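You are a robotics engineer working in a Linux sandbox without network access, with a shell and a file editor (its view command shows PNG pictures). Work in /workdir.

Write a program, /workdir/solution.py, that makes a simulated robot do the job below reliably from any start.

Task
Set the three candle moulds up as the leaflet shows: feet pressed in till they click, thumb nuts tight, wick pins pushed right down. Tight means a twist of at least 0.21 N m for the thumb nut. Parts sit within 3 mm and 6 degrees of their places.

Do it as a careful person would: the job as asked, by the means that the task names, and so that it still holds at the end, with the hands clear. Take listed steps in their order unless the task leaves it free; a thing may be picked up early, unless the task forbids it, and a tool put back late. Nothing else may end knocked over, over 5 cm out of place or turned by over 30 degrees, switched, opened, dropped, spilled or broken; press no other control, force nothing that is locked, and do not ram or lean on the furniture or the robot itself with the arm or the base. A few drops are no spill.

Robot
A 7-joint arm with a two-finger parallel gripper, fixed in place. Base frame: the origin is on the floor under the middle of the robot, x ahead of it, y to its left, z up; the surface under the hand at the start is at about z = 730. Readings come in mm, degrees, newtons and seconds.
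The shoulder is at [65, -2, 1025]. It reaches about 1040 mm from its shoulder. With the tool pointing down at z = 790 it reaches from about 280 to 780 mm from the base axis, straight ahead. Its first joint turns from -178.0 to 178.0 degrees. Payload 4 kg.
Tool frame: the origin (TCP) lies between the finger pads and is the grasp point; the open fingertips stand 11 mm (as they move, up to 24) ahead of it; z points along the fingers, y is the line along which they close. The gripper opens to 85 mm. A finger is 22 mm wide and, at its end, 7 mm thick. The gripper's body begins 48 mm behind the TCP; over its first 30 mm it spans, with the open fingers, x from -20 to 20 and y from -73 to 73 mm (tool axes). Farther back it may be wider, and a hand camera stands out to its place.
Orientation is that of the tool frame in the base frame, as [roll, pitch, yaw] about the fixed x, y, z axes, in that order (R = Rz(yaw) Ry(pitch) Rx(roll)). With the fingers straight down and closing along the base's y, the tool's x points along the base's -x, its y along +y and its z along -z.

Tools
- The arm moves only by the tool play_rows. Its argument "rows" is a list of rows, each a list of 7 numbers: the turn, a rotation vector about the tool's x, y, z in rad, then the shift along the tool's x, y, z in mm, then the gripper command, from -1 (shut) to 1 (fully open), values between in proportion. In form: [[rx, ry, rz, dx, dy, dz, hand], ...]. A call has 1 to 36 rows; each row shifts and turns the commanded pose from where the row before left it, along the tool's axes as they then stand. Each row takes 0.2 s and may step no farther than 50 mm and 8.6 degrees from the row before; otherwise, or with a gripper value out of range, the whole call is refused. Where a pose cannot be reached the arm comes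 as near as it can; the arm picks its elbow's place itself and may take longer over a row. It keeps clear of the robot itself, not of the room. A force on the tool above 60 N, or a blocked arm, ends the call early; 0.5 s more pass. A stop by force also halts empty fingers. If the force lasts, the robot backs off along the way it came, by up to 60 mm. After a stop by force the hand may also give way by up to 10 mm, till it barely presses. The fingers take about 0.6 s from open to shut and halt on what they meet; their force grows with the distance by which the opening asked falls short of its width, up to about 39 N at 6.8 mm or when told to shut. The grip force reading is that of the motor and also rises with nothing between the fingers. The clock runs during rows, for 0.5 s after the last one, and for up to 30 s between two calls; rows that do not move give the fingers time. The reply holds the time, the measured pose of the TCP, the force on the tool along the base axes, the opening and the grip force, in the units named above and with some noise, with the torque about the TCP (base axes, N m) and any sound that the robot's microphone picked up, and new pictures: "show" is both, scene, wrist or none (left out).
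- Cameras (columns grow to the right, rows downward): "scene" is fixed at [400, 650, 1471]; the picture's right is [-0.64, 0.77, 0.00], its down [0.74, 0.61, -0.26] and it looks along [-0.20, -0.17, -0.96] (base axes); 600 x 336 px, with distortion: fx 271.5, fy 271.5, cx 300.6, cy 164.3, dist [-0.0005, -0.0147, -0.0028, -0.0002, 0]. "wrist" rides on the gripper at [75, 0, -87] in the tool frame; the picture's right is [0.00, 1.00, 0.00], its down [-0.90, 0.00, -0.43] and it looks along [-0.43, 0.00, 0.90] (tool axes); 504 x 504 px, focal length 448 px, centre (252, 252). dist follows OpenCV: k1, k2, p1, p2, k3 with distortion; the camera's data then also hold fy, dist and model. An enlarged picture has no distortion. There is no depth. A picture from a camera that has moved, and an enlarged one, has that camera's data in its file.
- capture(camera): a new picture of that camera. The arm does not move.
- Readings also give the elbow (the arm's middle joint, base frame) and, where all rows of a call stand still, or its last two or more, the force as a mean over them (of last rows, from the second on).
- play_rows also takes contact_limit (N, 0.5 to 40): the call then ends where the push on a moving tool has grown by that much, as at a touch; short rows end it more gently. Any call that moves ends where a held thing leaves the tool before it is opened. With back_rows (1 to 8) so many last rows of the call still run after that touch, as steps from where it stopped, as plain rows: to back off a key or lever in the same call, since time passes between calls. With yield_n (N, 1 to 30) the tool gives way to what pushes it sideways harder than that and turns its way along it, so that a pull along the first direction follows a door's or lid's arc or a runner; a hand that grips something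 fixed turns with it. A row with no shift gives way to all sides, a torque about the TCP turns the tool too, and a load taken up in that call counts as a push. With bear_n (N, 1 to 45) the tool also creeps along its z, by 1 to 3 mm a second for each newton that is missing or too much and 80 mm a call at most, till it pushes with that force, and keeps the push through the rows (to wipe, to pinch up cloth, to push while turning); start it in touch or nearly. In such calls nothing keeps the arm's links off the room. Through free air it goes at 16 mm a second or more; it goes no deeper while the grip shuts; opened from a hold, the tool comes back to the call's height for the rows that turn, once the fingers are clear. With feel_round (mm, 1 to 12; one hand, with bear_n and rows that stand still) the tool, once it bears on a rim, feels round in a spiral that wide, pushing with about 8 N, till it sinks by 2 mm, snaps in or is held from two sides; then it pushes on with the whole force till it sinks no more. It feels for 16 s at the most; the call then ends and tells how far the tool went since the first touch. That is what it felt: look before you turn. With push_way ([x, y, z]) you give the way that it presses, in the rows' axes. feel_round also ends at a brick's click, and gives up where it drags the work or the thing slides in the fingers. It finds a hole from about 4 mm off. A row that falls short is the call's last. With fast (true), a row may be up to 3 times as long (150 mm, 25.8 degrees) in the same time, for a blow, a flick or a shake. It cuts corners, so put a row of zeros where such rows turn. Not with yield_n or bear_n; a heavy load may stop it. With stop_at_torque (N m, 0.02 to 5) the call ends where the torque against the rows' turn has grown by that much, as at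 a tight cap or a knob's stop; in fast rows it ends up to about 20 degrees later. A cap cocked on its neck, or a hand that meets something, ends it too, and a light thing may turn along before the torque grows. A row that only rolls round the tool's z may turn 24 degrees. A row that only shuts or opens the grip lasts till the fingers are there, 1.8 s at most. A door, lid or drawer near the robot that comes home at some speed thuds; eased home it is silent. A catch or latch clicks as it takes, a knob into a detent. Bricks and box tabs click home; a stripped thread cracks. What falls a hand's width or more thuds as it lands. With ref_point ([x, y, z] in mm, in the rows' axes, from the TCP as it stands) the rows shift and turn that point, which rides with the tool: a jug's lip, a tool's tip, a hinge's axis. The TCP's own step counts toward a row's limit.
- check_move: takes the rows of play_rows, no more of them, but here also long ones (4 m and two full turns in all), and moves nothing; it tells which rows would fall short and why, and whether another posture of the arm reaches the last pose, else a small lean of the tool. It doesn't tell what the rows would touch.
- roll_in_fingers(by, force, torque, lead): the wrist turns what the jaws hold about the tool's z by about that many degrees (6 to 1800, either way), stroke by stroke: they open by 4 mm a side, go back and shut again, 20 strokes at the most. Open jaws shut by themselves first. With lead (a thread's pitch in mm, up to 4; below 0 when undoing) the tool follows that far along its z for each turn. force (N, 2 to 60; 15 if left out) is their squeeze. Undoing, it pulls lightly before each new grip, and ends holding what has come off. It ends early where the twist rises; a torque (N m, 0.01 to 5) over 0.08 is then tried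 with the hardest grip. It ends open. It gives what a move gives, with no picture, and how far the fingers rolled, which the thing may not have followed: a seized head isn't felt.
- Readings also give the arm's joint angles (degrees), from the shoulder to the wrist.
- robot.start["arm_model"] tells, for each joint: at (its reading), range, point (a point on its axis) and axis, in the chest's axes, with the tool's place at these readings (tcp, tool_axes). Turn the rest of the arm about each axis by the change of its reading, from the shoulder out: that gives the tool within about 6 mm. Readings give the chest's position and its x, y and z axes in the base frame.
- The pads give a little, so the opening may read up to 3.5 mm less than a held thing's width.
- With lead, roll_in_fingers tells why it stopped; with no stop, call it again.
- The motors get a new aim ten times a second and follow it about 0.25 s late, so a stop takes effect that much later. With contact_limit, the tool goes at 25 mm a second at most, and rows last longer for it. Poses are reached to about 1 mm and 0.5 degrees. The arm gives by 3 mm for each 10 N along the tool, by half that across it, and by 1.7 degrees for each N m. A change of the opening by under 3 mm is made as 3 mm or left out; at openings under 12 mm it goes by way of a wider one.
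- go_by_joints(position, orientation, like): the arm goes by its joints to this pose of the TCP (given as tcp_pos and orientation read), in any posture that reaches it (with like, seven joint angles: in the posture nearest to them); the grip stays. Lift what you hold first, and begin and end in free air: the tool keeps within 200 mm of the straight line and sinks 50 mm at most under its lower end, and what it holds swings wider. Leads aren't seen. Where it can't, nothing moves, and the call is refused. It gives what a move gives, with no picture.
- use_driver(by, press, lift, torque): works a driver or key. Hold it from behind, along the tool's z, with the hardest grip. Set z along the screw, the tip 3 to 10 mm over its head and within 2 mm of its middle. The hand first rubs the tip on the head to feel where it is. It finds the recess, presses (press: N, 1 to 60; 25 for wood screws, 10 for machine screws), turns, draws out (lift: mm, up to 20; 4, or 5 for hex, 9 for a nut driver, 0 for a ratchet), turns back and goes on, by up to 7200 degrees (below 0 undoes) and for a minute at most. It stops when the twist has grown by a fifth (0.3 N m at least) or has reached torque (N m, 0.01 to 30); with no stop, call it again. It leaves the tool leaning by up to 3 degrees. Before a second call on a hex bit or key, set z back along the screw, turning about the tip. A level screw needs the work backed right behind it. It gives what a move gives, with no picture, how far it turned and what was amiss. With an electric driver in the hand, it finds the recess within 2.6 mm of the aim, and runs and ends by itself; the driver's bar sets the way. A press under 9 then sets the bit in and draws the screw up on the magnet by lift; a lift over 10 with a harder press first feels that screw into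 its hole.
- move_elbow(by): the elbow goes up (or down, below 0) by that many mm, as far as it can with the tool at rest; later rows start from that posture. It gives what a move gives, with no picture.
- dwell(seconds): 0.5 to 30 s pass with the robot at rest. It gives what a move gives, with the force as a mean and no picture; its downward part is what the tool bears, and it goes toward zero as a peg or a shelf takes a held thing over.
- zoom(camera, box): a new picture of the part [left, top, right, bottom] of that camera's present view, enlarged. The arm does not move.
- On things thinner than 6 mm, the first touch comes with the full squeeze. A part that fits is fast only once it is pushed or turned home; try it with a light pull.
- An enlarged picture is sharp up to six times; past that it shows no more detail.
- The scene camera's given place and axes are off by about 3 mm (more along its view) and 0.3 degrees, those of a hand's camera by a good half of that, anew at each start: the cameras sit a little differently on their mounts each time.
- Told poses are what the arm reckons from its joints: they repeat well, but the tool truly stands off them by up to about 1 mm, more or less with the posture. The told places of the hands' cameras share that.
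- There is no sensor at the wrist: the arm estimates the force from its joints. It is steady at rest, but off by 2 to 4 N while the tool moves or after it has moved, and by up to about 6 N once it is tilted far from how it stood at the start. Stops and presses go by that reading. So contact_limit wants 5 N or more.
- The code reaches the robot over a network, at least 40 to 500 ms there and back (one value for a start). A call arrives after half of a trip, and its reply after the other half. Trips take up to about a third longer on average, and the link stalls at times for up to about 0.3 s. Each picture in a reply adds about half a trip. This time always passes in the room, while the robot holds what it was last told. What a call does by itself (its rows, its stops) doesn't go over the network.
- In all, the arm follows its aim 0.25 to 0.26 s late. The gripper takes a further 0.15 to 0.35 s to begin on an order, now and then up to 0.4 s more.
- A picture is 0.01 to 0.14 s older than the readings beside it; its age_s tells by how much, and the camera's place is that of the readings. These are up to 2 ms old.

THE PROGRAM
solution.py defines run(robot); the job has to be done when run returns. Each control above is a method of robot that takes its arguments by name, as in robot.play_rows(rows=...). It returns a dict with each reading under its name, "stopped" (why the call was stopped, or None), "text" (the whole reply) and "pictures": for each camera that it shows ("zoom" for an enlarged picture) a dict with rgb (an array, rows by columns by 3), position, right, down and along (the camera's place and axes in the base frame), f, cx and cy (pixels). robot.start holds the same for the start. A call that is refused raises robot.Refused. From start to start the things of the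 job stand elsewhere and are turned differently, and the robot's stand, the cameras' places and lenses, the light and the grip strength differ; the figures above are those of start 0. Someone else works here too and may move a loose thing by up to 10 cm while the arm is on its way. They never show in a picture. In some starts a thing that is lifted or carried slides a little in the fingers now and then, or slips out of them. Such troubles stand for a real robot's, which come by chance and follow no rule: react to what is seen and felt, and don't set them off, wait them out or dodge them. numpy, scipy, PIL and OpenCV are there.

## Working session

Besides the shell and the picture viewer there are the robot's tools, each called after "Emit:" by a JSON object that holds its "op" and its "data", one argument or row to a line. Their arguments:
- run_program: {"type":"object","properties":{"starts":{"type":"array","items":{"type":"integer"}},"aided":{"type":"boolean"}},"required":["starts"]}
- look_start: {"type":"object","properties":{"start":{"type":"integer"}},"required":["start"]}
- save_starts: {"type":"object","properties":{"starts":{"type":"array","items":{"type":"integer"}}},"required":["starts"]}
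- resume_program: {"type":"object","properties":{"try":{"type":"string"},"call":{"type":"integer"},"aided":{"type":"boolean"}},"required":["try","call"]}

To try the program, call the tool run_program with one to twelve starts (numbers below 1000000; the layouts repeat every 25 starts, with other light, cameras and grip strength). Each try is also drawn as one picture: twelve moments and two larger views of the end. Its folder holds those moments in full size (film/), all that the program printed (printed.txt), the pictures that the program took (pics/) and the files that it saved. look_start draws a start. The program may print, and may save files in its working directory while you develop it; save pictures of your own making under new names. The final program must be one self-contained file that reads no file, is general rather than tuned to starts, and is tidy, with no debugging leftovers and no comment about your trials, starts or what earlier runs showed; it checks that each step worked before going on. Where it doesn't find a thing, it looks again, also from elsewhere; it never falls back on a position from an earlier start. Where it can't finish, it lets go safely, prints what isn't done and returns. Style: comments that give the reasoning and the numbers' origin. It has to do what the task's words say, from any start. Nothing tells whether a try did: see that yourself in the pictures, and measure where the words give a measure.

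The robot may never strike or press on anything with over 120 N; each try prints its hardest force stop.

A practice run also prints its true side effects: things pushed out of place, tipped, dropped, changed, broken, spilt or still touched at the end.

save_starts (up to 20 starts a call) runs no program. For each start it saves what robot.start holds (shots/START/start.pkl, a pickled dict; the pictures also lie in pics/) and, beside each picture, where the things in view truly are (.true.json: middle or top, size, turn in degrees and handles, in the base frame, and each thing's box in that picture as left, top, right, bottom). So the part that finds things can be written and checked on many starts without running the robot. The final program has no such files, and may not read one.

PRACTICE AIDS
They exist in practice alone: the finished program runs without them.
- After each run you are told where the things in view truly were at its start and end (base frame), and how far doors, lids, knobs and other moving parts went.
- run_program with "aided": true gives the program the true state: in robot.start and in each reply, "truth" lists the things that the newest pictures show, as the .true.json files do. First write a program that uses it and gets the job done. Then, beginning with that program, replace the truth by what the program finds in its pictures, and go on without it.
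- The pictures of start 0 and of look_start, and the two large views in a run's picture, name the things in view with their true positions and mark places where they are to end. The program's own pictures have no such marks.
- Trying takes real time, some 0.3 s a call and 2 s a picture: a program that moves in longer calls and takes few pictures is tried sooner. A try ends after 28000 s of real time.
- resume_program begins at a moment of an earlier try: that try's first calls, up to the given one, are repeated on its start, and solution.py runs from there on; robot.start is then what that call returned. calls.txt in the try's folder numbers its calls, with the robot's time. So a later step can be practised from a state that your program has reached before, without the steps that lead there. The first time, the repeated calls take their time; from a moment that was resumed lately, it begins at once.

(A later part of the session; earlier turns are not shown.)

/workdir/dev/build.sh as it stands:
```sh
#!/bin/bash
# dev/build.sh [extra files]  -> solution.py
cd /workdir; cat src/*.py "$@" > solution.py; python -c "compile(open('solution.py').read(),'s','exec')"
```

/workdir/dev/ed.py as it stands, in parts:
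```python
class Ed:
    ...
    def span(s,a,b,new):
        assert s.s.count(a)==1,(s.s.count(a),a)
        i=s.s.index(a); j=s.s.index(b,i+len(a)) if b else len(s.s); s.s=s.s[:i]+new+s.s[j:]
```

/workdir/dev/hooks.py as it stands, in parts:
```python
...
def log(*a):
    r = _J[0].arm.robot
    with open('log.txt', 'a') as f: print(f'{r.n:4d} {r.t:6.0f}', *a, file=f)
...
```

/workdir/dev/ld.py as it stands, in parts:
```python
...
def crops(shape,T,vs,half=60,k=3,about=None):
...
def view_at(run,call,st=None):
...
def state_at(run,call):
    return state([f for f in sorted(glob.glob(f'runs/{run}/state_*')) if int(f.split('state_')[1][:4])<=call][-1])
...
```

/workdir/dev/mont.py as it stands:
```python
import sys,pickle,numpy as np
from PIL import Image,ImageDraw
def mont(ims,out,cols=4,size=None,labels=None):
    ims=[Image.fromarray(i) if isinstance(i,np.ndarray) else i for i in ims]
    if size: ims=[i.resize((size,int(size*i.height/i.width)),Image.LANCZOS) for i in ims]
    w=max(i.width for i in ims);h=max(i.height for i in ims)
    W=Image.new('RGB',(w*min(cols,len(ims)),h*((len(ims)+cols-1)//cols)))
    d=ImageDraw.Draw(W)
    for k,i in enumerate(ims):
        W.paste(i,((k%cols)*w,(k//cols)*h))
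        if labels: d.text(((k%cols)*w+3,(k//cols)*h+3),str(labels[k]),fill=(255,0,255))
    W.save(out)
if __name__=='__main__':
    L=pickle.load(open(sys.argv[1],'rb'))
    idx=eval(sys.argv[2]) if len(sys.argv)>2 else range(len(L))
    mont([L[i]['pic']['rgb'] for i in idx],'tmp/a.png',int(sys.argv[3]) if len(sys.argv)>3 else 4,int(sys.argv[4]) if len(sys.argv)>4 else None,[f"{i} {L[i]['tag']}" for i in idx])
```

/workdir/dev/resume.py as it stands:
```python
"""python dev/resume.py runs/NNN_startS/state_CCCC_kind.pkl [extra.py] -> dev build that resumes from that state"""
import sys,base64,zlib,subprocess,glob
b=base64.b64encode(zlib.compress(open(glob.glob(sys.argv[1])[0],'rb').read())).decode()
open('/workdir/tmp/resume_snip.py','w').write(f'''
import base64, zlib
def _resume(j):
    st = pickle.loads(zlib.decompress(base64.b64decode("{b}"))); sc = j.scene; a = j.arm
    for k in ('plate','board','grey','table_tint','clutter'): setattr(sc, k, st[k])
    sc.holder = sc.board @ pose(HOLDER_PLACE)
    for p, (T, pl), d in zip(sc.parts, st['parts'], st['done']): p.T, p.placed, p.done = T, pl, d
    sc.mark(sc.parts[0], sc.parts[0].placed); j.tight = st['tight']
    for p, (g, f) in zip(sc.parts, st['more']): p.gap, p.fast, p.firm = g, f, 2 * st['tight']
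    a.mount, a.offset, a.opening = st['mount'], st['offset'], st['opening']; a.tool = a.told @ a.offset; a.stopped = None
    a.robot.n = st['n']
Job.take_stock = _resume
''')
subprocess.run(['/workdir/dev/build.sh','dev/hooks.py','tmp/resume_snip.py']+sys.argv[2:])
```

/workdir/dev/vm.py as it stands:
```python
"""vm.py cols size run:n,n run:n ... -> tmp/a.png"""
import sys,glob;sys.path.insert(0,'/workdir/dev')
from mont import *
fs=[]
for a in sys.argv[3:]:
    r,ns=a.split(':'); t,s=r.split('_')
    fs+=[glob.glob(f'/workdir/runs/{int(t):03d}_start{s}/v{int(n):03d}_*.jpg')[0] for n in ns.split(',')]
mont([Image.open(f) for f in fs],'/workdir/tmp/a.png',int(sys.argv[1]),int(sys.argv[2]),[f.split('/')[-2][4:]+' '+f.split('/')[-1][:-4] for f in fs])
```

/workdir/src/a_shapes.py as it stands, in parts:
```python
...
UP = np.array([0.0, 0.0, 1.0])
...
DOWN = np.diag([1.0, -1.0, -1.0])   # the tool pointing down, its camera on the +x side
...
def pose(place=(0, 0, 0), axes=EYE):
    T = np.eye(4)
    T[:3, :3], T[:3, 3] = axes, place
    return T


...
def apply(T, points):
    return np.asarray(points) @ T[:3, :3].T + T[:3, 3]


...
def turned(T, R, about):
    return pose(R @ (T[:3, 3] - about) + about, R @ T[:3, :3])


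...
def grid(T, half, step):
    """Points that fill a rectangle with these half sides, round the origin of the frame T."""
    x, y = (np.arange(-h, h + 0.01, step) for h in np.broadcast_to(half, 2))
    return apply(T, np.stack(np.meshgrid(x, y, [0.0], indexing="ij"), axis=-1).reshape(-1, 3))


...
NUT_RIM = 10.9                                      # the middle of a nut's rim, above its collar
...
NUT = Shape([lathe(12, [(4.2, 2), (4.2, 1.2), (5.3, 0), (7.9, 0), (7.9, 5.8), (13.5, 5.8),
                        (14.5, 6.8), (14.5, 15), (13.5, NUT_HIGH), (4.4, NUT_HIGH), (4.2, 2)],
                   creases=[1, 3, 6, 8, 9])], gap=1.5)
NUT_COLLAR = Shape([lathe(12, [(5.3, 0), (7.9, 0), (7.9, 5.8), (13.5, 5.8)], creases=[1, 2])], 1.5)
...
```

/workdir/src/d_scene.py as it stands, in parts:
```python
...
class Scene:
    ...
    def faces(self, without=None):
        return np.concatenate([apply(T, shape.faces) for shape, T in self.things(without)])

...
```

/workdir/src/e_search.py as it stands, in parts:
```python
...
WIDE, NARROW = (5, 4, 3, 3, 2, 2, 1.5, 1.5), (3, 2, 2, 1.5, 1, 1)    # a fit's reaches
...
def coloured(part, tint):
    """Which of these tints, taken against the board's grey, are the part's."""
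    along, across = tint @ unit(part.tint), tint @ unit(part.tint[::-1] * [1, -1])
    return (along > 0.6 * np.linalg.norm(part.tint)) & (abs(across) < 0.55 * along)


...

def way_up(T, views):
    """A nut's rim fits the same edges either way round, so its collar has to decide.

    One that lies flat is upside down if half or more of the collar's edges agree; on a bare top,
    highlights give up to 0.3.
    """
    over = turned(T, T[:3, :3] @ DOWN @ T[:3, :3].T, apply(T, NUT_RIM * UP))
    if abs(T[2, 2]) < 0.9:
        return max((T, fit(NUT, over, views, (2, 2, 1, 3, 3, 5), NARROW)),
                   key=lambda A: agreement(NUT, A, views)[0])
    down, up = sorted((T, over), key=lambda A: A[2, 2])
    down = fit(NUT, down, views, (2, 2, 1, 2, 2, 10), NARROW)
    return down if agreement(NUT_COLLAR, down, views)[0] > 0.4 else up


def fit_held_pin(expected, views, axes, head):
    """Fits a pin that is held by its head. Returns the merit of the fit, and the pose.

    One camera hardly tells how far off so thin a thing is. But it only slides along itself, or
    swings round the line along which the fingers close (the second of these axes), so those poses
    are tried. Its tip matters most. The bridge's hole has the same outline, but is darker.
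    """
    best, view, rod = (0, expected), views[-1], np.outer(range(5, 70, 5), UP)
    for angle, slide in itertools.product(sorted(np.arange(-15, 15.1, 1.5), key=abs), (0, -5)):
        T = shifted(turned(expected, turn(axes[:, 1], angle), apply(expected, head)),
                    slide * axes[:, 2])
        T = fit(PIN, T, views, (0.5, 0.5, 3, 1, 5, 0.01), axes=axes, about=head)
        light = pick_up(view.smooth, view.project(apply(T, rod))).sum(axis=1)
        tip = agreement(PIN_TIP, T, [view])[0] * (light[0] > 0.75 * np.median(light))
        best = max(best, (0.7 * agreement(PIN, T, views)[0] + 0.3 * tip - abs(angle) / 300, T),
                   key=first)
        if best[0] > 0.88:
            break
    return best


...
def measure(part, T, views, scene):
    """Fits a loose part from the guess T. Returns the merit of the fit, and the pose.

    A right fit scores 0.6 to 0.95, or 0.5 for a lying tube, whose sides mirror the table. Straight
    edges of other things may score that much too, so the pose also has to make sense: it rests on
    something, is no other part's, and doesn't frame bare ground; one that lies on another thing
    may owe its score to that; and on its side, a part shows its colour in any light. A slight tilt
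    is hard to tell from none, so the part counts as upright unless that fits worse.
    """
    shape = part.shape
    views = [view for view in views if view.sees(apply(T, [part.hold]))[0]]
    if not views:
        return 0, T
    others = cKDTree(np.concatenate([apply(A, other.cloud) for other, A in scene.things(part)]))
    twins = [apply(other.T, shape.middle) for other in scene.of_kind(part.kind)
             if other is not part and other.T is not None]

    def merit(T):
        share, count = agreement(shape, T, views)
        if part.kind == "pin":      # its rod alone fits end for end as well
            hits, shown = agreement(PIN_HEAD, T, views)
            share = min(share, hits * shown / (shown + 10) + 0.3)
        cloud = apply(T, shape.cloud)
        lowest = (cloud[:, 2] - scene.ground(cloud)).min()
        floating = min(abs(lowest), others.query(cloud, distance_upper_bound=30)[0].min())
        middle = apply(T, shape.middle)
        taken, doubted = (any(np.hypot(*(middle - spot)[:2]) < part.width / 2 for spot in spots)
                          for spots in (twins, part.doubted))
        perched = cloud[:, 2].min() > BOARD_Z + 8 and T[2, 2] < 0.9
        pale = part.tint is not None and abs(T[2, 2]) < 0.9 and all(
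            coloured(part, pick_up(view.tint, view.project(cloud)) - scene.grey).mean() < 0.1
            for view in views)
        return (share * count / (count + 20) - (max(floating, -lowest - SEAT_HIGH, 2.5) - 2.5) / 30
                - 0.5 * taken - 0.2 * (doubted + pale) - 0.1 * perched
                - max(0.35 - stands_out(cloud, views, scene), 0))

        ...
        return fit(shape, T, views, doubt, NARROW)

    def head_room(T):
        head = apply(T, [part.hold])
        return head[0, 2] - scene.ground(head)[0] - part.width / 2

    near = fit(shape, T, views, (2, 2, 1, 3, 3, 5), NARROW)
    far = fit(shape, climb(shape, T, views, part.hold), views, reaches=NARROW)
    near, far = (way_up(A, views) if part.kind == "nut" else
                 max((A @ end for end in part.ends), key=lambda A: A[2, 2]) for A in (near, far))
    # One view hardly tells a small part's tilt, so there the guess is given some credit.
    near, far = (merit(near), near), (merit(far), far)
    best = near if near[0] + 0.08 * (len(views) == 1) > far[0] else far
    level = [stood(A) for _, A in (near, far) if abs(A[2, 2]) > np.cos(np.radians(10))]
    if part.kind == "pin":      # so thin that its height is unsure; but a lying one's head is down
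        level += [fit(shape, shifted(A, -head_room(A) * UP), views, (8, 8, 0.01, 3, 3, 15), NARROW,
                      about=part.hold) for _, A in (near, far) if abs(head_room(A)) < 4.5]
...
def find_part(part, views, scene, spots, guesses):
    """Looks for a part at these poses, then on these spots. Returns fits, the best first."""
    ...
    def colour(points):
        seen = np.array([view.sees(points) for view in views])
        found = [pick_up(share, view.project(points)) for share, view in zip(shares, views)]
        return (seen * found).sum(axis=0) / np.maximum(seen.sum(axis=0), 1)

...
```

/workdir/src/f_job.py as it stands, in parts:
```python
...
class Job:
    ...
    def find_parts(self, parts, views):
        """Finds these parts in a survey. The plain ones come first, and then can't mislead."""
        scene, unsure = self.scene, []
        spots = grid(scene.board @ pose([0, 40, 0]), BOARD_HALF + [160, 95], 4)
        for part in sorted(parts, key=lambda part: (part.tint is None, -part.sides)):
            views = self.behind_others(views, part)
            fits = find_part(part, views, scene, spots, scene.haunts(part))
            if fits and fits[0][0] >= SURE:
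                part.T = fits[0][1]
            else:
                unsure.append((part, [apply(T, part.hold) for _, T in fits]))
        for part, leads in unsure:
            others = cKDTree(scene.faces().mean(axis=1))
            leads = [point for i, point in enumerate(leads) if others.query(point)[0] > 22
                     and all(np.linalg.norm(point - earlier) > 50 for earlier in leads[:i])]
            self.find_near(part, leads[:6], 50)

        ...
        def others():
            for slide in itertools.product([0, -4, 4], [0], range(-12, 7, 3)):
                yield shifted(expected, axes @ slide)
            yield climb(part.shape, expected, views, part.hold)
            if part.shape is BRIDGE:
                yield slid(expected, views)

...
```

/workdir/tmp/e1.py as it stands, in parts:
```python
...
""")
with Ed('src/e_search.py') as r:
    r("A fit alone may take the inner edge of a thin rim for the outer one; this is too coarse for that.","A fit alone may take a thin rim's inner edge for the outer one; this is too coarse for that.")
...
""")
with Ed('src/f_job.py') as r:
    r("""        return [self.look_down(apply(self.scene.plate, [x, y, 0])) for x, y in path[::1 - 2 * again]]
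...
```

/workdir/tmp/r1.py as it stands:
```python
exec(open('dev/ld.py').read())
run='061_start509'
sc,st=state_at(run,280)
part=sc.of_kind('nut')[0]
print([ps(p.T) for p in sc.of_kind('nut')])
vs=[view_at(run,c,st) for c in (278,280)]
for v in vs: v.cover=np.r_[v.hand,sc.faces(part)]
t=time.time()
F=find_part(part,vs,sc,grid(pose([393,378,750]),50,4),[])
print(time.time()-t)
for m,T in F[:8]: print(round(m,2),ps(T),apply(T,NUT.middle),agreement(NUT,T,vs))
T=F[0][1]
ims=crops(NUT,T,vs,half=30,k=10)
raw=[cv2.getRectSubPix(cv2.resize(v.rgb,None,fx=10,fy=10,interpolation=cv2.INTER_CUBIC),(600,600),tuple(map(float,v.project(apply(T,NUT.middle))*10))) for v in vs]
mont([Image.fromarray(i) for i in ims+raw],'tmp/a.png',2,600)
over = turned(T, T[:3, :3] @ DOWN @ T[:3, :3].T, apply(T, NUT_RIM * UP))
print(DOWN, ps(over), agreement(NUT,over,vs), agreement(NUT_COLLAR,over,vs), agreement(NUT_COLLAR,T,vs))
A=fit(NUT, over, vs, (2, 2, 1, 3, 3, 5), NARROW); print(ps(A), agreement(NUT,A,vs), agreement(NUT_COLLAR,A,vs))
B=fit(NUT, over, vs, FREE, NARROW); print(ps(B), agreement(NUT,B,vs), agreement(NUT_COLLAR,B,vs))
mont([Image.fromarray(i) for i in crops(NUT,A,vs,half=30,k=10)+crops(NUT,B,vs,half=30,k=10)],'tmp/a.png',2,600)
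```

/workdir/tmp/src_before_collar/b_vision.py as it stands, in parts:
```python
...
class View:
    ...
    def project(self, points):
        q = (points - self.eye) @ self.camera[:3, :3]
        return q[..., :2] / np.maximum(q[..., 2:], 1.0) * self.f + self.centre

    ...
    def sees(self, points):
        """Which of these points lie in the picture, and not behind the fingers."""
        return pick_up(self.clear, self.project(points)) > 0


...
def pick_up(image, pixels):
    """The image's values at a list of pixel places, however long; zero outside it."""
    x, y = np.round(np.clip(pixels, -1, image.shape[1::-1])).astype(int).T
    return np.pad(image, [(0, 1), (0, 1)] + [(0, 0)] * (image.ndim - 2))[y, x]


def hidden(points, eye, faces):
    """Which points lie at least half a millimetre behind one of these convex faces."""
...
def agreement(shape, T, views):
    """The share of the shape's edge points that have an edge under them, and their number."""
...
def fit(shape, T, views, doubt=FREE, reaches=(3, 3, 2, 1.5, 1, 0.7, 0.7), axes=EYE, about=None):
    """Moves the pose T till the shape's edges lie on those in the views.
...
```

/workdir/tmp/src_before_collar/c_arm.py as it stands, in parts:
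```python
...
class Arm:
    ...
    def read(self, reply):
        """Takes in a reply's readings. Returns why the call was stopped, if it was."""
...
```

View /workdir/tmp/a.png

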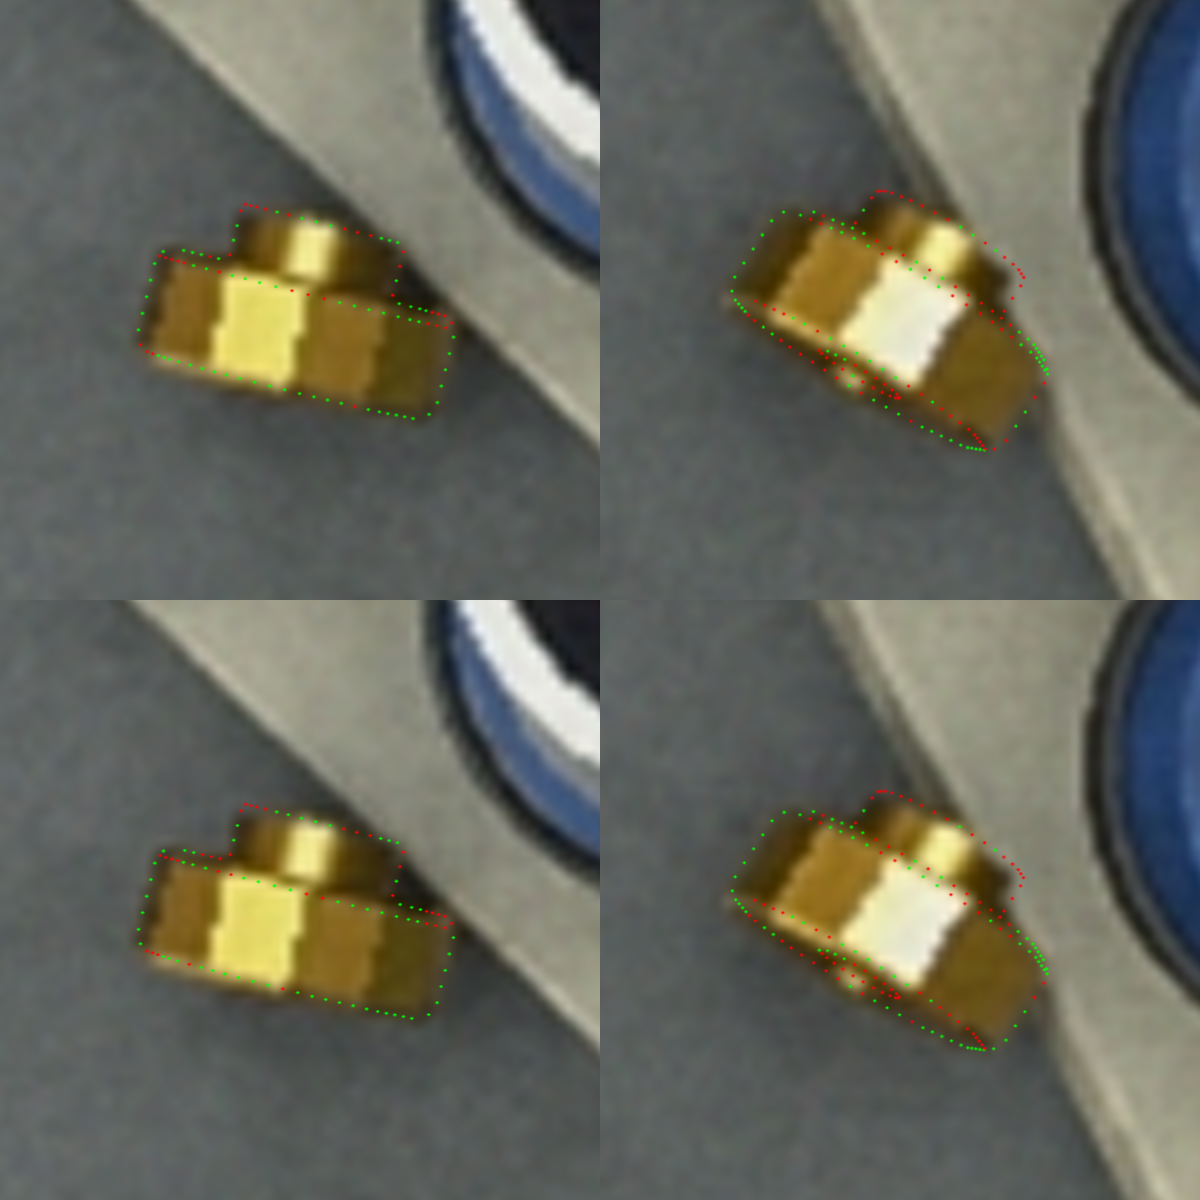

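```bash
cd /workdir && python dev/vm.py 3 500 62_509:29,30,88,89,74,78
```

```text
(no output)
```

View /workdir/tmp/a.png

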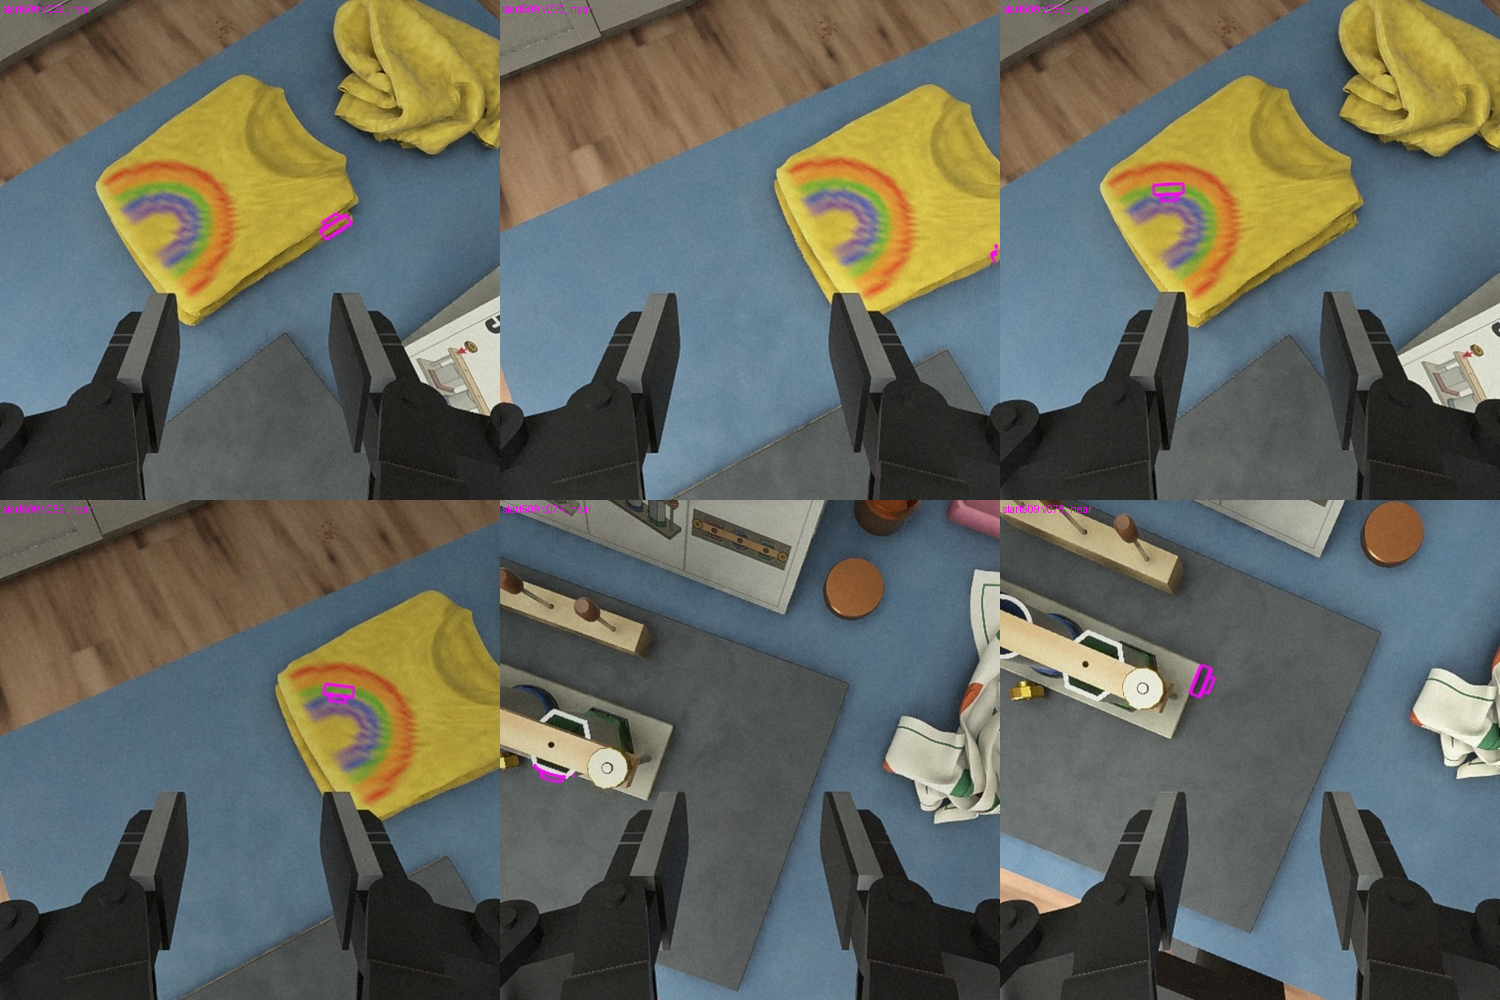

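```bash
cd /workdir && cat > tmp/r2.py <<'E'
exec(open('dev/ld.py').read())
# tilted finds in two views; label = whether followed by a successful take / near a confirmed place
import ast
rows=[]
for d in sorted(glob.glob('runs/0[3-6]*')):
    run=d[5:]
    try: L=open(d+'/log.txt').read().split('\n')
    except: continue
    for i,l in enumerate(L):
        m=re.search(r'find ([a-z -]+) 2 (\[\(.*?\)\])',l)
        if not m or 'tube' in m[1]: continue
        F=ast.literal_eval(m[2])
        if F[0][2] in range(26,155) and F[0][0]>0.42:
            nxt=[x for x in L[i+1:i+12] if ' took ' in x or 'TROUBLE' in x or ' find ' in x or ' gate ' in x]
            print(run,l.split()[0],m[1],F[0],'|',' / '.join(' '.join(x.split()[2:7]) for x in nxt[:2]))
E
python tmp/r2.py > tmp/r2.txt; wc -l tmp/r2.txt; grep -v '_start509' tmp/r2.txt | cut -c1-170 | grep took
```

```text
170 tmp/r2.txt
047_start204 662 wick pin (0.83, [518, 288, 746], 89) | gate wick pin 0.5 moved / took 14.8
047_start210 512 wick pin (0.78, [620, 419, 745], 88) | gate wick pin 0.66 moved / took 14.7
047_start216 587 wick pin (0.79, [618, 229, 744], 85) | gate wick pin 0.75 moved / took 14.8
047_start221 634 wick pin (0.8, [664, 520, 734], 85) | gate wick pin 0.71 moved / took 14.9
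047_start237 626 wick pin (0.84, [509, 581, 743], 86) | gate wick pin 0.74 moved / took 14.8
047_start237 671 wick pin (0.82, [508, 581, 743], 86) | gate wick pin 0.63 moved / took 14.8
050_start216 677 wick pin (0.83, [623, 64, 742], 85) | gate wick pin 0.46 moved / took 14.8
051_start216 677 wick pin (0.83, [623, 64, 742], 85) | gate wick pin 0.43 moved / took 14.8
054_start210 610 wick pin (0.8, [619, 435, 744], 88) | gate wick pin 0.61 moved / took 14.7
054_start210 792 wick pin (0.77, [401, 258, 746], 90) | gate wick pin 0.58 moved / took 14.7
056_start210 632 wick pin (0.83, [620, 452, 744], 88) | gate wick pin 0.59 moved / took 14.7
061_start500 588 wick pin (0.82, [620, 450, 735], 87) | gate wick pin 0.76 moved / took 14.8
061_start502 375 thumb nut (0.61, [296, 383, 754], 88) | gate thumb nut 0.61 moved / took 29.7
061_start507 664 wick pin (0.79, [553, 399, 743], 87) | gate wick pin 0.64 moved / took 14.8
061_start514 560 wick pin (0.85, [528, 452, 753], 97) | gate wick pin 0.62 moved / took 14.8
061_start517 418 thumb nut (0.77, [457, 273, 750], 37) | gate thumb nut 0.62 moved / took 29.1
061_start519 562 wick pin (0.82, [540, 456, 750], 94) | gate wick pin 0.73 moved / took 14.8
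```

```bash
cd /workdir && cat > tmp/r3.py <<'E'
exec(open('dev/ld.py').read())
import ast
out=[];ims=[];labs=[]
seen=set()
for l in open('tmp/r2.txt'):
    run,call,rest=l.split(' ',2); call=int(call)
    name=rest.split(' (')[0]; F=ast.literal_eval('('+rest.split(' (')[1].split(' |')[0])
    key=(run[4:],name,tuple(np.round(np.array(F[1])/12)))
    if key in seen: continue
    seen.add(key)
    try:
        sc,st=state_at(run,call)
        caps=[int(x.split()[0]) for x in open(f'runs/{run}/calls.txt') if 'capture' in x]
        cs=[c for c in caps if c<=call][-2:]
        vs=[view_at(run,c,st) for c in cs]
    except Exception as e: print(run,call,'skip',e); continue
    part=next(p for p,d in zip(sc.parts,st['done']) if p.name==name and not d and not p.placed)
    for v in vs: v.cover=np.r_[v.hand,sc.faces(part)]
    R=find_part(part,vs,sc,grid(pose(F[1]),45 if part.kind=='pin' else 12,4)+0,[]) if part.kind!='pin' else find_part(part,vs,sc,grid(pose(F[1]),70,4),[])
    R=[(m,T) for m,T in R if np.linalg.norm(apply(T,part.shape.middle)-F[1])<14 and abs(T[2,2])<0.9]
    if not R: print(run,call,name,F,'not again'); continue
    m,T=R[0]; cloud=apply(T,part.shape.cloud); sh=[]
    for v in vs:
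        c=cloud[v.sees(cloud)&~hidden(cloud,v.eye,v.cover)]
        sh.append((round(float(coloured(part,pick_up(v.tint,v.project(c))-sc.grey).mean()),2) if len(c) else None,round(len(c)/len(cloud),2)))
    cl=cKDTree(sc.clutter[:,:2]).query(apply(T,part.hold)[:2])[0]
    print(len(ims),run,call,name,F,round(m,2),sh,'clutter',round(cl),flush=True)
    cr=crops(part.shape,T,vs,half=35,k=3,about=part.hold)
    ims.append(np.concatenate((cr*2)[:2],axis=1)); labs.append(len(labs))
pickle.dump(ims,open('tmp/r3.pkl','wb'))
E
timeout 570 python tmp/r3.py 2>&1 | grep -v 'not again'
```

```text
0 047_start204 662 wick pin (0.83, [518, 288, 746], 89) 0.86 [(0.64, 0.98), (0.61, 0.98)] clutter 164
1 047_start210 497 wick pin (0.8, [621, 419, 745], 88) 0.83 [(0.52, 1.0), (0.55, 1.0)] clutter 126
2 047_start216 343 thumb nut (0.79, [342, 139, 741], 40) 0.76 [(0.76, 1.0), (0.8, 1.0)] clutter 388
3 047_start216 359 thumb nut (0.79, [340, 132, 740], 37) 0.77 [(0.75, 1.0), (0.78, 1.0)] clutter 385
4 047_start216 572 wick pin (0.82, [618, 229, 745], 89) 0.83 [(0.6, 1.0), (0.56, 1.0)] clutter 128
5 047_start221 619 wick pin (0.79, [664, 520, 735], 85) 0.79 [(0.44, 1.0), (0.47, 1.0)] clutter 37
6 047_start227 387 thumb nut (0.76, [239, 463, 742], 37) 0.76 [(0.32, 1.0), (0.54, 1.0)] clutter 372
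7 047_start237 604 wick pin (0.73, [508, 581, 746], 87) 0.75 [(0.62, 1.0), (0.7, 0.87)] clutter 66
8 047_start237 701 wick pin (0.87, [452, 233, 743], 85) 0.91 [(0.63, 1.0), (0.63, 1.0)] clutter 138
9 049_start216 694 wick pin (0.44, [618, 664, 756], 112) 0.24 [(0.0, 1.0), (0.0, 1.0)] clutter 2
10 049_start216 698 wick pin (0.45, [787, 314, 751], 105) 0.26 [(0.03, 1.0), (0.14, 1.0)] clutter 3
11 050_start216 670 wick pin (0.83, [623, 64, 743], 86) 0.84 [(0.64, 1.0), (0.63, 1.0)] clutter 108
12 050_start216 987 wick pin (0.45, [640, 223, 772], 110) 0.46 [(0.42, 0.47), (0.56, 0.48)] clutter 106
13 050_start216 999 wick pin (0.45, [618, 643, 753], 109) 0.1 [(0.0, 1.0), (0.01, 1.0)] clutter 2
14 054_start210 610 wick pin (0.8, [619, 435, 744], 88) 0.8 [(0.58, 1.0), (0.61, 1.0)] clutter 126
15 054_start210 651 wick pin (0.77, [401, 258, 744], 88) 0.77 [(0.6, 1.0), (0.65, 1.0)] clutter 327
16 054_start210 879 wick pin (0.45, [772, 289, 773], 47) 0.41 [(0.59, 1.0), (0.52, 1.0)] clutter 2
17 054_start210 968 wick pin (0.45, [640, 394, 753], 97) 0.42 [(0.0, 0.48), (0.53, 0.5)] clutter 111
18 054_start210 996 wick pin (0.43, [617, 806, 755], 110) 0.23 [(0.0, 1.0), (0.03, 1.0)] clutter 3
19 056_start210 610 wick pin (0.78, [628, 444, 745], 89) 0.78 [(0.58, 1.0), (0.62, 1.0)] clutter 132
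20 056_start210 625 wick pin (0.85, [620, 452, 745], 88) 0.86 [(0.57, 1.0), (0.65, 0.95)] clutter 119
21 059_start260 377 thumb nut (0.59, [413, 264, 754], 89) 0.58 [(0.81, 1.0), (0.8, 1.0)] clutter 317
22 059_start260 398 thumb nut (0.72, [675, -1, 745], 96) 0.51 [(0.0, 1.0), (0.0, 1.0)] clutter 3
23 061_start500 532 wick pin (0.86, [620, 449, 735], 87) 0.86 [(0.43, 1.0), (0.44, 1.0)] clutter 36
24 061_start500 537 wick pin (0.87, [620, 450, 734], 87) 0.87 [(0.45, 1.0), (0.44, 1.0)] clutter 37
25 061_start500 578 wick pin (0.5, [672, 232, 770], 46) 0.51 [(0.56, 1.0), (0.52, 1.0)] clutter 3
26 061_start500 664 wick pin (0.83, [613, 178, 734], 86) 0.83 [(0.48, 1.0), (0.44, 1.0)] clutter 57
27 061_start500 710 wick pin (0.63, [612, 172, 733], 86) 0.83 [(0.5, 1.0), (0.45, 1.0)] clutter 64
28 061_start502 375 thumb nut (0.61, [296, 383, 754], 88) 0.61 [(0.6, 1.0), (0.83, 1.0)] clutter 356
29 061_start507 598 wick pin (0.79, [558, 389, 745], 88) 0.78 [(0.54, 1.0), (0.59, 1.0)] clutter 150
30 061_start507 613 wick pin (0.8, [553, 399, 743], 86) 0.81 [(0.59, 1.0), (0.48, 0.83)] clutter 151
31 061_start507 654 wick pin (0.45, [258, 649, 736], 89) 0.44 [(0.71, 0.83), (0.38, 0.9)] clutter 205
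32 061_start507 729 wick pin (0.78, [542, 234, 744], 88) 0.78 [(0.62, 1.0), (0.55, 0.97)] clutter 142
33 061_start507 772 wick pin (0.45, [590, 394, 776], 98) 0.41 [(0.6, 0.14), (0.71, 0.14)] clutter 104
34 061_start509 313 thumb nut (0.45, [582, 838, 747], 66) 0.46 [(0.69, 1.0), (0.64, 1.0)] clutter 3
35 061_start509 321 thumb nut (0.43, [684, 713, 745], 78) 0.42 [(0.96, 1.0), (0.89, 1.0)] clutter 2
36 061_start509 341 thumb nut (0.46, [685, 768, 749], 122) 0.35 [(1.0, 1.0), (1.0, 1.0)] clutter 1
37 061_start509 345 thumb nut (0.51, [564, 850, 747], 64) 0.43 [(0.62, 1.0), (0.62, 1.0)] clutter 3
38 061_start509 374 thumb nut (0.57, [600, 717, 744], 74) 0.48 [(1.0, 1.0), (0.99, 1.0)] clutter 2
39 061_start509 386 thumb nut (0.47, [695, 715, 745], 93) 0.42 [(1.0, 1.0), (0.98, 1.0)] clutter 3
40 061_start509 411 thumb nut (0.45, [676, 725, 746], 71) 0.45 [(0.98, 1.0), (0.93, 1.0)] clutter 4
41 061_start509 495 thumb nut (0.48, [587, 841, 739], 63) 0.49 [(0.68, 1.0), (0.44, 1.0)] clutter 3
42 061_start509 532 thumb nut (0.43, [658, 113, 744], 92) 0.43 [(0.43, 1.0), (0.47, 1.0)] clutter 2
43 061_start509 566 thumb nut (0.44, [568, 385, 754], 91) 0.42 [(0.0, 0.32), (0.0, 0.05)] clutter 62
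44 061_start509 574 thumb nut (0.47, [587, 828, 745], 109) 0.5 [(0.69, 1.0), (0.63, 1.0)] clutter 3
45 061_start514 560 wick pin (0.85, [528, 452, 753], 97) 0.85 [(0.56, 0.65), (0.59, 1.0)] clutter 74
46 061_start517 418 thumb nut (0.77, [457, 273, 750], 37) 0.77 [(0.87, 1.0), (0.73, 1.0)] clutter 252
47 061_start519 506 wick pin (0.85, [540, 456, 750], 94) 0.84 [(0.61, 0.89), (0.53, 1.0)] clutter 19
48 061_start519 532 wick pin (0.58, [540, 456, 751], 95) 0.77 [(0.55, 0.95), (0.6, 0.86)] clutter 19
49 062_start509 503 thumb nut (0.48, [428, 296, 841], 87) 0.43 [(0.0, 0.15), (0.21, 0.69)] clutter 197
50 062_start509 570 thumb nut (0.44, [469, 225, 760], 81) 0.45 [(0.0, 1.0), (None, 0.0)] clutter 156
51 062_start509 595 thumb nut (0.48, [558, 283, 749], 63) 0.46 [(0.06, 0.52), (0.0, 0.28)] clutter 71
52 062_start509 608 thumb nut (0.45, [689, 714, 747], 99) 0.4 [(0.74, 1.0), (0.65, 1.0)] clutter 1
53 062_start509 765 thumb nut (0.55, [692, 713, 743], 68) 0.46 [(0.96, 1.0), (0.92, 1.0)] clutter 2
54 062_start509 786 thumb nut (0.49, [791, 780, 741], 46) 0.43 [(0.84, 1.0), (0.87, 1.0)] clutter 2
55 062_start509 806 thumb nut (0.46, [478, 329, 761], 78) 0.48 [(0.0, 0.86), (0.0, 0.44)] clutter 148
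56 062_start509 884 thumb nut (0.45, [555, 284, 751], 76) 0.52 [(0.28, 0.36), (0.0, 0.28)] clutter 71
```

```bash
cd /workdir && python - <<'E'
import sys; sys.path.insert(0,'dev')
from ed import Ed
with Ed('src/e_search.py') as r:
    r.span('def way_up(T, views):','def fit_held_pin','''def colour_shown(part, T, views, scene):
    """The share of a part's points that are in sight and have its colour, in the best view."""
    cloud = apply(T, part.shape.cloud)
    return max((coloured(part, pick_up(view.tint, view.project(cloud)) - scene.grey)
                & view.sees(cloud) & ~hidden(cloud, view.eye, view.cover)).mean() for view in views)


def way_round(nut, T, views, scene):
    """A nut's rim fits the same edges either way round, so its collar has to decide.

    From the side, that shows by its colour. A flat nut is upside down if half or more of the
    collar's edges agree; on a bare top, highlights give up to 0.3.
    """
    over = turned(T, T[:3, :3] @ DOWN @ T[:3, :3].T, apply(T, NUT_RIM * UP))
    if abs(T[2, 2]) < 0.9:
        return max((T, fit(NUT, over, views, (2, 2, 1, 3, 3, 5), NARROW)),
                   key=lambda A: colour_shown(nut, A, views, scene))
    down, up = sorted((T, over), key=lambda A: A[2, 2])
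    down = fit(NUT, down, views, (2, 2, 1, 2, 2, 10), NARROW)
    return down if agreement(NUT_COLLAR, down, views)[0] > 0.4 else up


''')
    r("""    something, is no other part's, and doesn't frame bare ground; one that lies on another thing
    may owe its score to that; and on its side, a part shows its colour in any light. A slight tilt
    is hard to tell from none, so the part counts as upright unless that fits worse.
""","""    something, is no other part's, and doesn't frame bare ground; one that lies on another thing
    may owe its score to that. On its side, a part shows its colour on 0.4 of it or more in any
    light, but so may a cloth's fold. A slight tilt is hard to tell from none, so the part counts
    as upright unless that fits worse.
""")
    r.span("        pale = part.tint is not None","        return (share * count","""        unlike = part.tint is not None and abs(T[2, 2]) < 0.9 and (
            colour_shown(part, T, views, scene) < 0.2
            or (np.hypot(*(scene.clutter - apply(T, part.hold))[:, :2].T) < 6).any())
""")
    r("(doubted + pale)","(doubted + unlike)")
    r("""(way_up(A, views) if part.kind""","""(way_round(part, A, views, scene) if part.kind""")
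with Ed('src/f_job.py') as r:
    r("""            others = cKDTree(scene.faces().mean(axis=1))
            leads = [point for i, point in enumerate(leads) if others.query(point)[0] > 22
                     and all(np.linalg.norm(point - earlier) > 50 for earlier in leads[:i])]
""","""            leads = [point for i, point in enumerate(leads)
                     if all(np.linalg.norm(point - earlier) > 50 for earlier in leads[:i])]
""")
E
awk 'length>100{print FILENAME": "FNR}' src/*.py; python tmp/r1.py | head -8; timeout 500 python tmp/r3.py 2>&1 | grep -E 'nut' | cut -c1-130
```

```text
['[277.9 324.9 739. ] y5.7 t0.0', '[251.8 523.7 739. ] y3.6 t0.0']
4.891582727432251
0.51 [406.2 385.3 754.2] y119.7 t91.2 [399.21 381.37 754.03] (np.float64(0.5457875457875457), 273)
0.51 [406.2 385.3 754.2] y119.7 t91.2 [399.21 381.37 754.03] (np.float64(0.5457875457875457), 273)
0.39 [391.6 375.1 741.5] y106.0 t24.2 [393.96 377.34 748.8 ] (np.float64(0.4185303514376997), 313)
0.39 [391.6 375.1 741.5] y106.0 t24.2 [393.96 377.34 748.8 ] (np.float64(0.4185303514376997), 313)
0.34 [400.  378.1 746. ] y-21.5 t25.5 [396.77 379.46 753.2 ] (np.float64(0.3633440514469453), 311)
0.32 [399.6 381.7 763.6] y-14.4 t147.9 [396.02 379.4  756.82] (np.float64(0.33630952380952384), 336)
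2 047_start216 343 thumb nut (0.79, [342, 139, 741], 40) 0.76 [(0.75, 1.0), (0.85, 1.0)] clutter 389
3 047_start216 359 thumb nut (0.79, [340, 132, 740], 37) 0.83 [(0.84, 1.0), (0.79, 1.0)] clutter 385
6 047_start227 387 thumb nut (0.76, [239, 463, 742], 37) 0.76 [(0.32, 1.0), (0.54, 1.0)] clutter 372
21 059_start260 377 thumb nut (0.59, [413, 264, 754], 89) 0.58 [(0.81, 1.0), (0.8, 1.0)] clutter 317
22 059_start260 398 thumb nut (0.72, [675, -1, 745], 96) 0.51 [(0.0, 1.0), (0.0, 1.0)] clutter 3
28 061_start502 375 thumb nut (0.61, [296, 383, 754], 88) 0.61 [(0.6, 1.0), (0.83, 1.0)] clutter 356
34 061_start509 313 thumb nut (0.45, [582, 838, 747], 66) 0.23 [(0.85, 1.0), (0.78, 1.0)] clutter 4
35 061_start509 321 thumb nut (0.43, [684, 713, 745], 78) 0.22 [(0.97, 1.0), (0.9, 1.0)] clutter 3
36 061_start509 341 thumb nut (0.46, [685, 768, 749], 122) 0.15 [(1.0, 1.0), (1.0, 1.0)] clutter 1
37 061_start509 345 thumb nut (0.51, [564, 850, 747], 64) 0.21 [(0.72, 1.0), (0.73, 1.0)] clutter 2
38 061_start509 374 thumb nut (0.57, [600, 717, 744], 74) 0.28 [(1.0, 1.0), (0.99, 1.0)] clutter 2
39 061_start509 386 thumb nut (0.47, [695, 715, 745], 93) 0.17 [(0.96, 1.0), (0.96, 1.0)] clutter 3
40 061_start509 411 thumb nut (0.45, [676, 725, 746], 71) 0.25 [(0.98, 1.0), (0.93, 1.0)] clutter 4
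41 061_start509 495 thumb nut (0.48, [587, 841, 739], 63) 0.11 [(0.95, 1.0), (0.83, 1.0)] clutter 0
42 061_start509 520 thumb nut (0.52, [578, 390, 746], 75) 0.08 [(0.0, 0.57), (0.0, 0.28)] clutter 58
061_start509 524 thumb nut (0.45, [576, 840, 752], 64) not again
061_start509 528 thumb nut (0.43, [673, 712, 749], 81) not again
43 061_start509 532 thumb nut (0.43, [658, 113, 744], 92) 0.23 [(0.43, 1.0), (0.47, 1.0)] clutter 2
44 061_start509 566 thumb nut (0.44, [568, 385, 754], 91) 0.22 [(0.0, 0.32), (0.0, 0.05)] clutter 62
45 061_start509 574 thumb nut (0.47, [587, 828, 745], 109) 0.11 [(0.86, 1.0), (0.76, 1.0)] clutter 2
47 061_start517 418 thumb nut (0.77, [457, 273, 750], 37) 0.77 [(0.87, 1.0), (0.73, 1.0)] clutter 252
062_start509 491 thumb nut (0.49, [547, 390, 750], 81) not again
50 062_start509 503 thumb nut (0.48, [428, 296, 841], 87) 0.42 [(0.07, 0.29), (0.28, 0.81)] clutter 198
062_start509 570 thumb nut (0.44, [469, 225, 760], 81) not again
51 062_start509 595 thumb nut (0.48, [558, 283, 749], 63) 0.26 [(0.06, 0.52), (0.0, 0.28)] clutter 71
52 062_start509 608 thumb nut (0.45, [689, 714, 747], 99) 0.19 [(0.95, 1.0), (0.89, 1.0)] clutter 3
062_start509 644 thumb nut (0.47, [471, 224, 765], 82) not again
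53 062_start509 765 thumb nut (0.55, [692, 713, 743], 68) 0.25 [(1.0, 1.0), (1.0, 1.0)] clutter 1
54 062_start509 786 thumb nut (0.49, [791, 780, 741], 46) 0.16 [(0.96, 1.0), (0.99, 1.0)] clutter 2
55 062_start509 806 thumb nut (0.46, [478, 329, 761], 78) -0.02 [(0.0, 0.85), (0.0, 0.38)] clutter 153
56 062_start509 884 thumb nut (0.45, [555, 284, 751], 76) 0.32 [(0.28, 0.36), (0.0, 0.28)] clutter 71
```

```bash
cd /workdir && python dev/resume.py runs/061_start509/state_0471_nut.pkl
```

```text
(no output)
```

Emit:
{"op": "resume_program", "data": {
  "try": "061_start509",
  "call": 471,
  "aided": true
}}

```text
start 509: the program ran to its end; ended at 2166 s after 319 calls; force stops 0; side effects: none; picture: runs/063_start509/film.png
truly, at the start (base frame, mm): square mould tube middle [568.0, 227.0, 779.0], turned -36.0 degrees; wick pin middle [554.0, 430.0, 799.0], turned -90.0 degrees; round mould tube middle [305.0, 35.0, 753.0], turned 0.0 degrees; wick pin middle [554.0, 371.0, 799.0], turned -90.0 degrees; six-sided mould tube middle [437.0, 182.0, 779.0], turned 18.0 degrees; wick pin middle [554.0, 309.0, 799.0], turned -90.0 degrees; wick bridge middle [348.0, 370.0, 746.0], turned -90.0 degrees; square mould foot middle [442.0, 559.0, 753.0], turned -114.0 degrees; round mould foot middle [447.0, 642.0, 753.0], turned -8.0 degrees; six-sided mould foot middle [274.0, 419.0, 753.0], turned 99.0 degrees; thumb nut middle [253.0, 523.0, 747.0], turned 4.0 degrees; thumb nut middle [279.0, 324.0, 747.0], turned 11.0 degrees; mould base plate middle [450.0, 370.0, 809.0], turned -90.0 degrees; candle mould board middle [420.0, 370.0, 754.0], turned -90.0 degrees
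truly, at the end (base frame, mm): square mould tube middle [450.0, 445.0, 808.0], turned 90.0 degrees; wick pin middle [554.0, 429.0, 799.0], turned -90.0 degrees; round mould tube middle [450.0, 369.0, 808.0], turned -172.0 degrees; wick pin middle [554.0, 371.0, 799.0], turned -90.0 degrees; six-sided mould tube middle [450.0, 294.0, 808.0], turned 30.0 degrees; wick pin middle [554.0, 309.0, 799.0], turned -90.0 degrees; wick bridge middle [449.0, 370.0, 855.0], turned -90.0 degrees; square mould foot middle [450.0, 445.0, 765.0], turned 90.0 degrees; round mould foot middle [450.0, 370.0, 765.0], turned 26.0 degrees; six-sided mould foot middle [450.0, 295.0, 765.0], turned 30.0 degrees; thumb nut middle [450.0, 246.0, 870.0], turned 147.0 degrees; thumb nut middle [399.0, 380.0, 754.0], turned 121.0 degrees; mould base plate middle [450.0, 370.0, 809.0], turned -90.0 degrees; candle mould board middle [420.0, 370.0, 754.0], turned -90.0 degrees
Trouble: there is no room to take the thumb nut.
Trouble: there is no room to take the thumb nut.
Trouble: there is no room to take the thumb nut.
Trouble: there is no room to take the thumb nut.
Trouble: there is no room to take the thumb nut.
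Trouble: there is no room to take the thumb nut.
Trouble: there is no room to take the thumb nut.
Trouble: there is no room to take the thumb nut.
Trouble: there is no room to take the thumb nut.
Trouble: the thumb nut is not to be seen.
Not done. Still left: 1 thumb nut to fit, 3 wick pins to fit, the thumb nuts to tighten.
```

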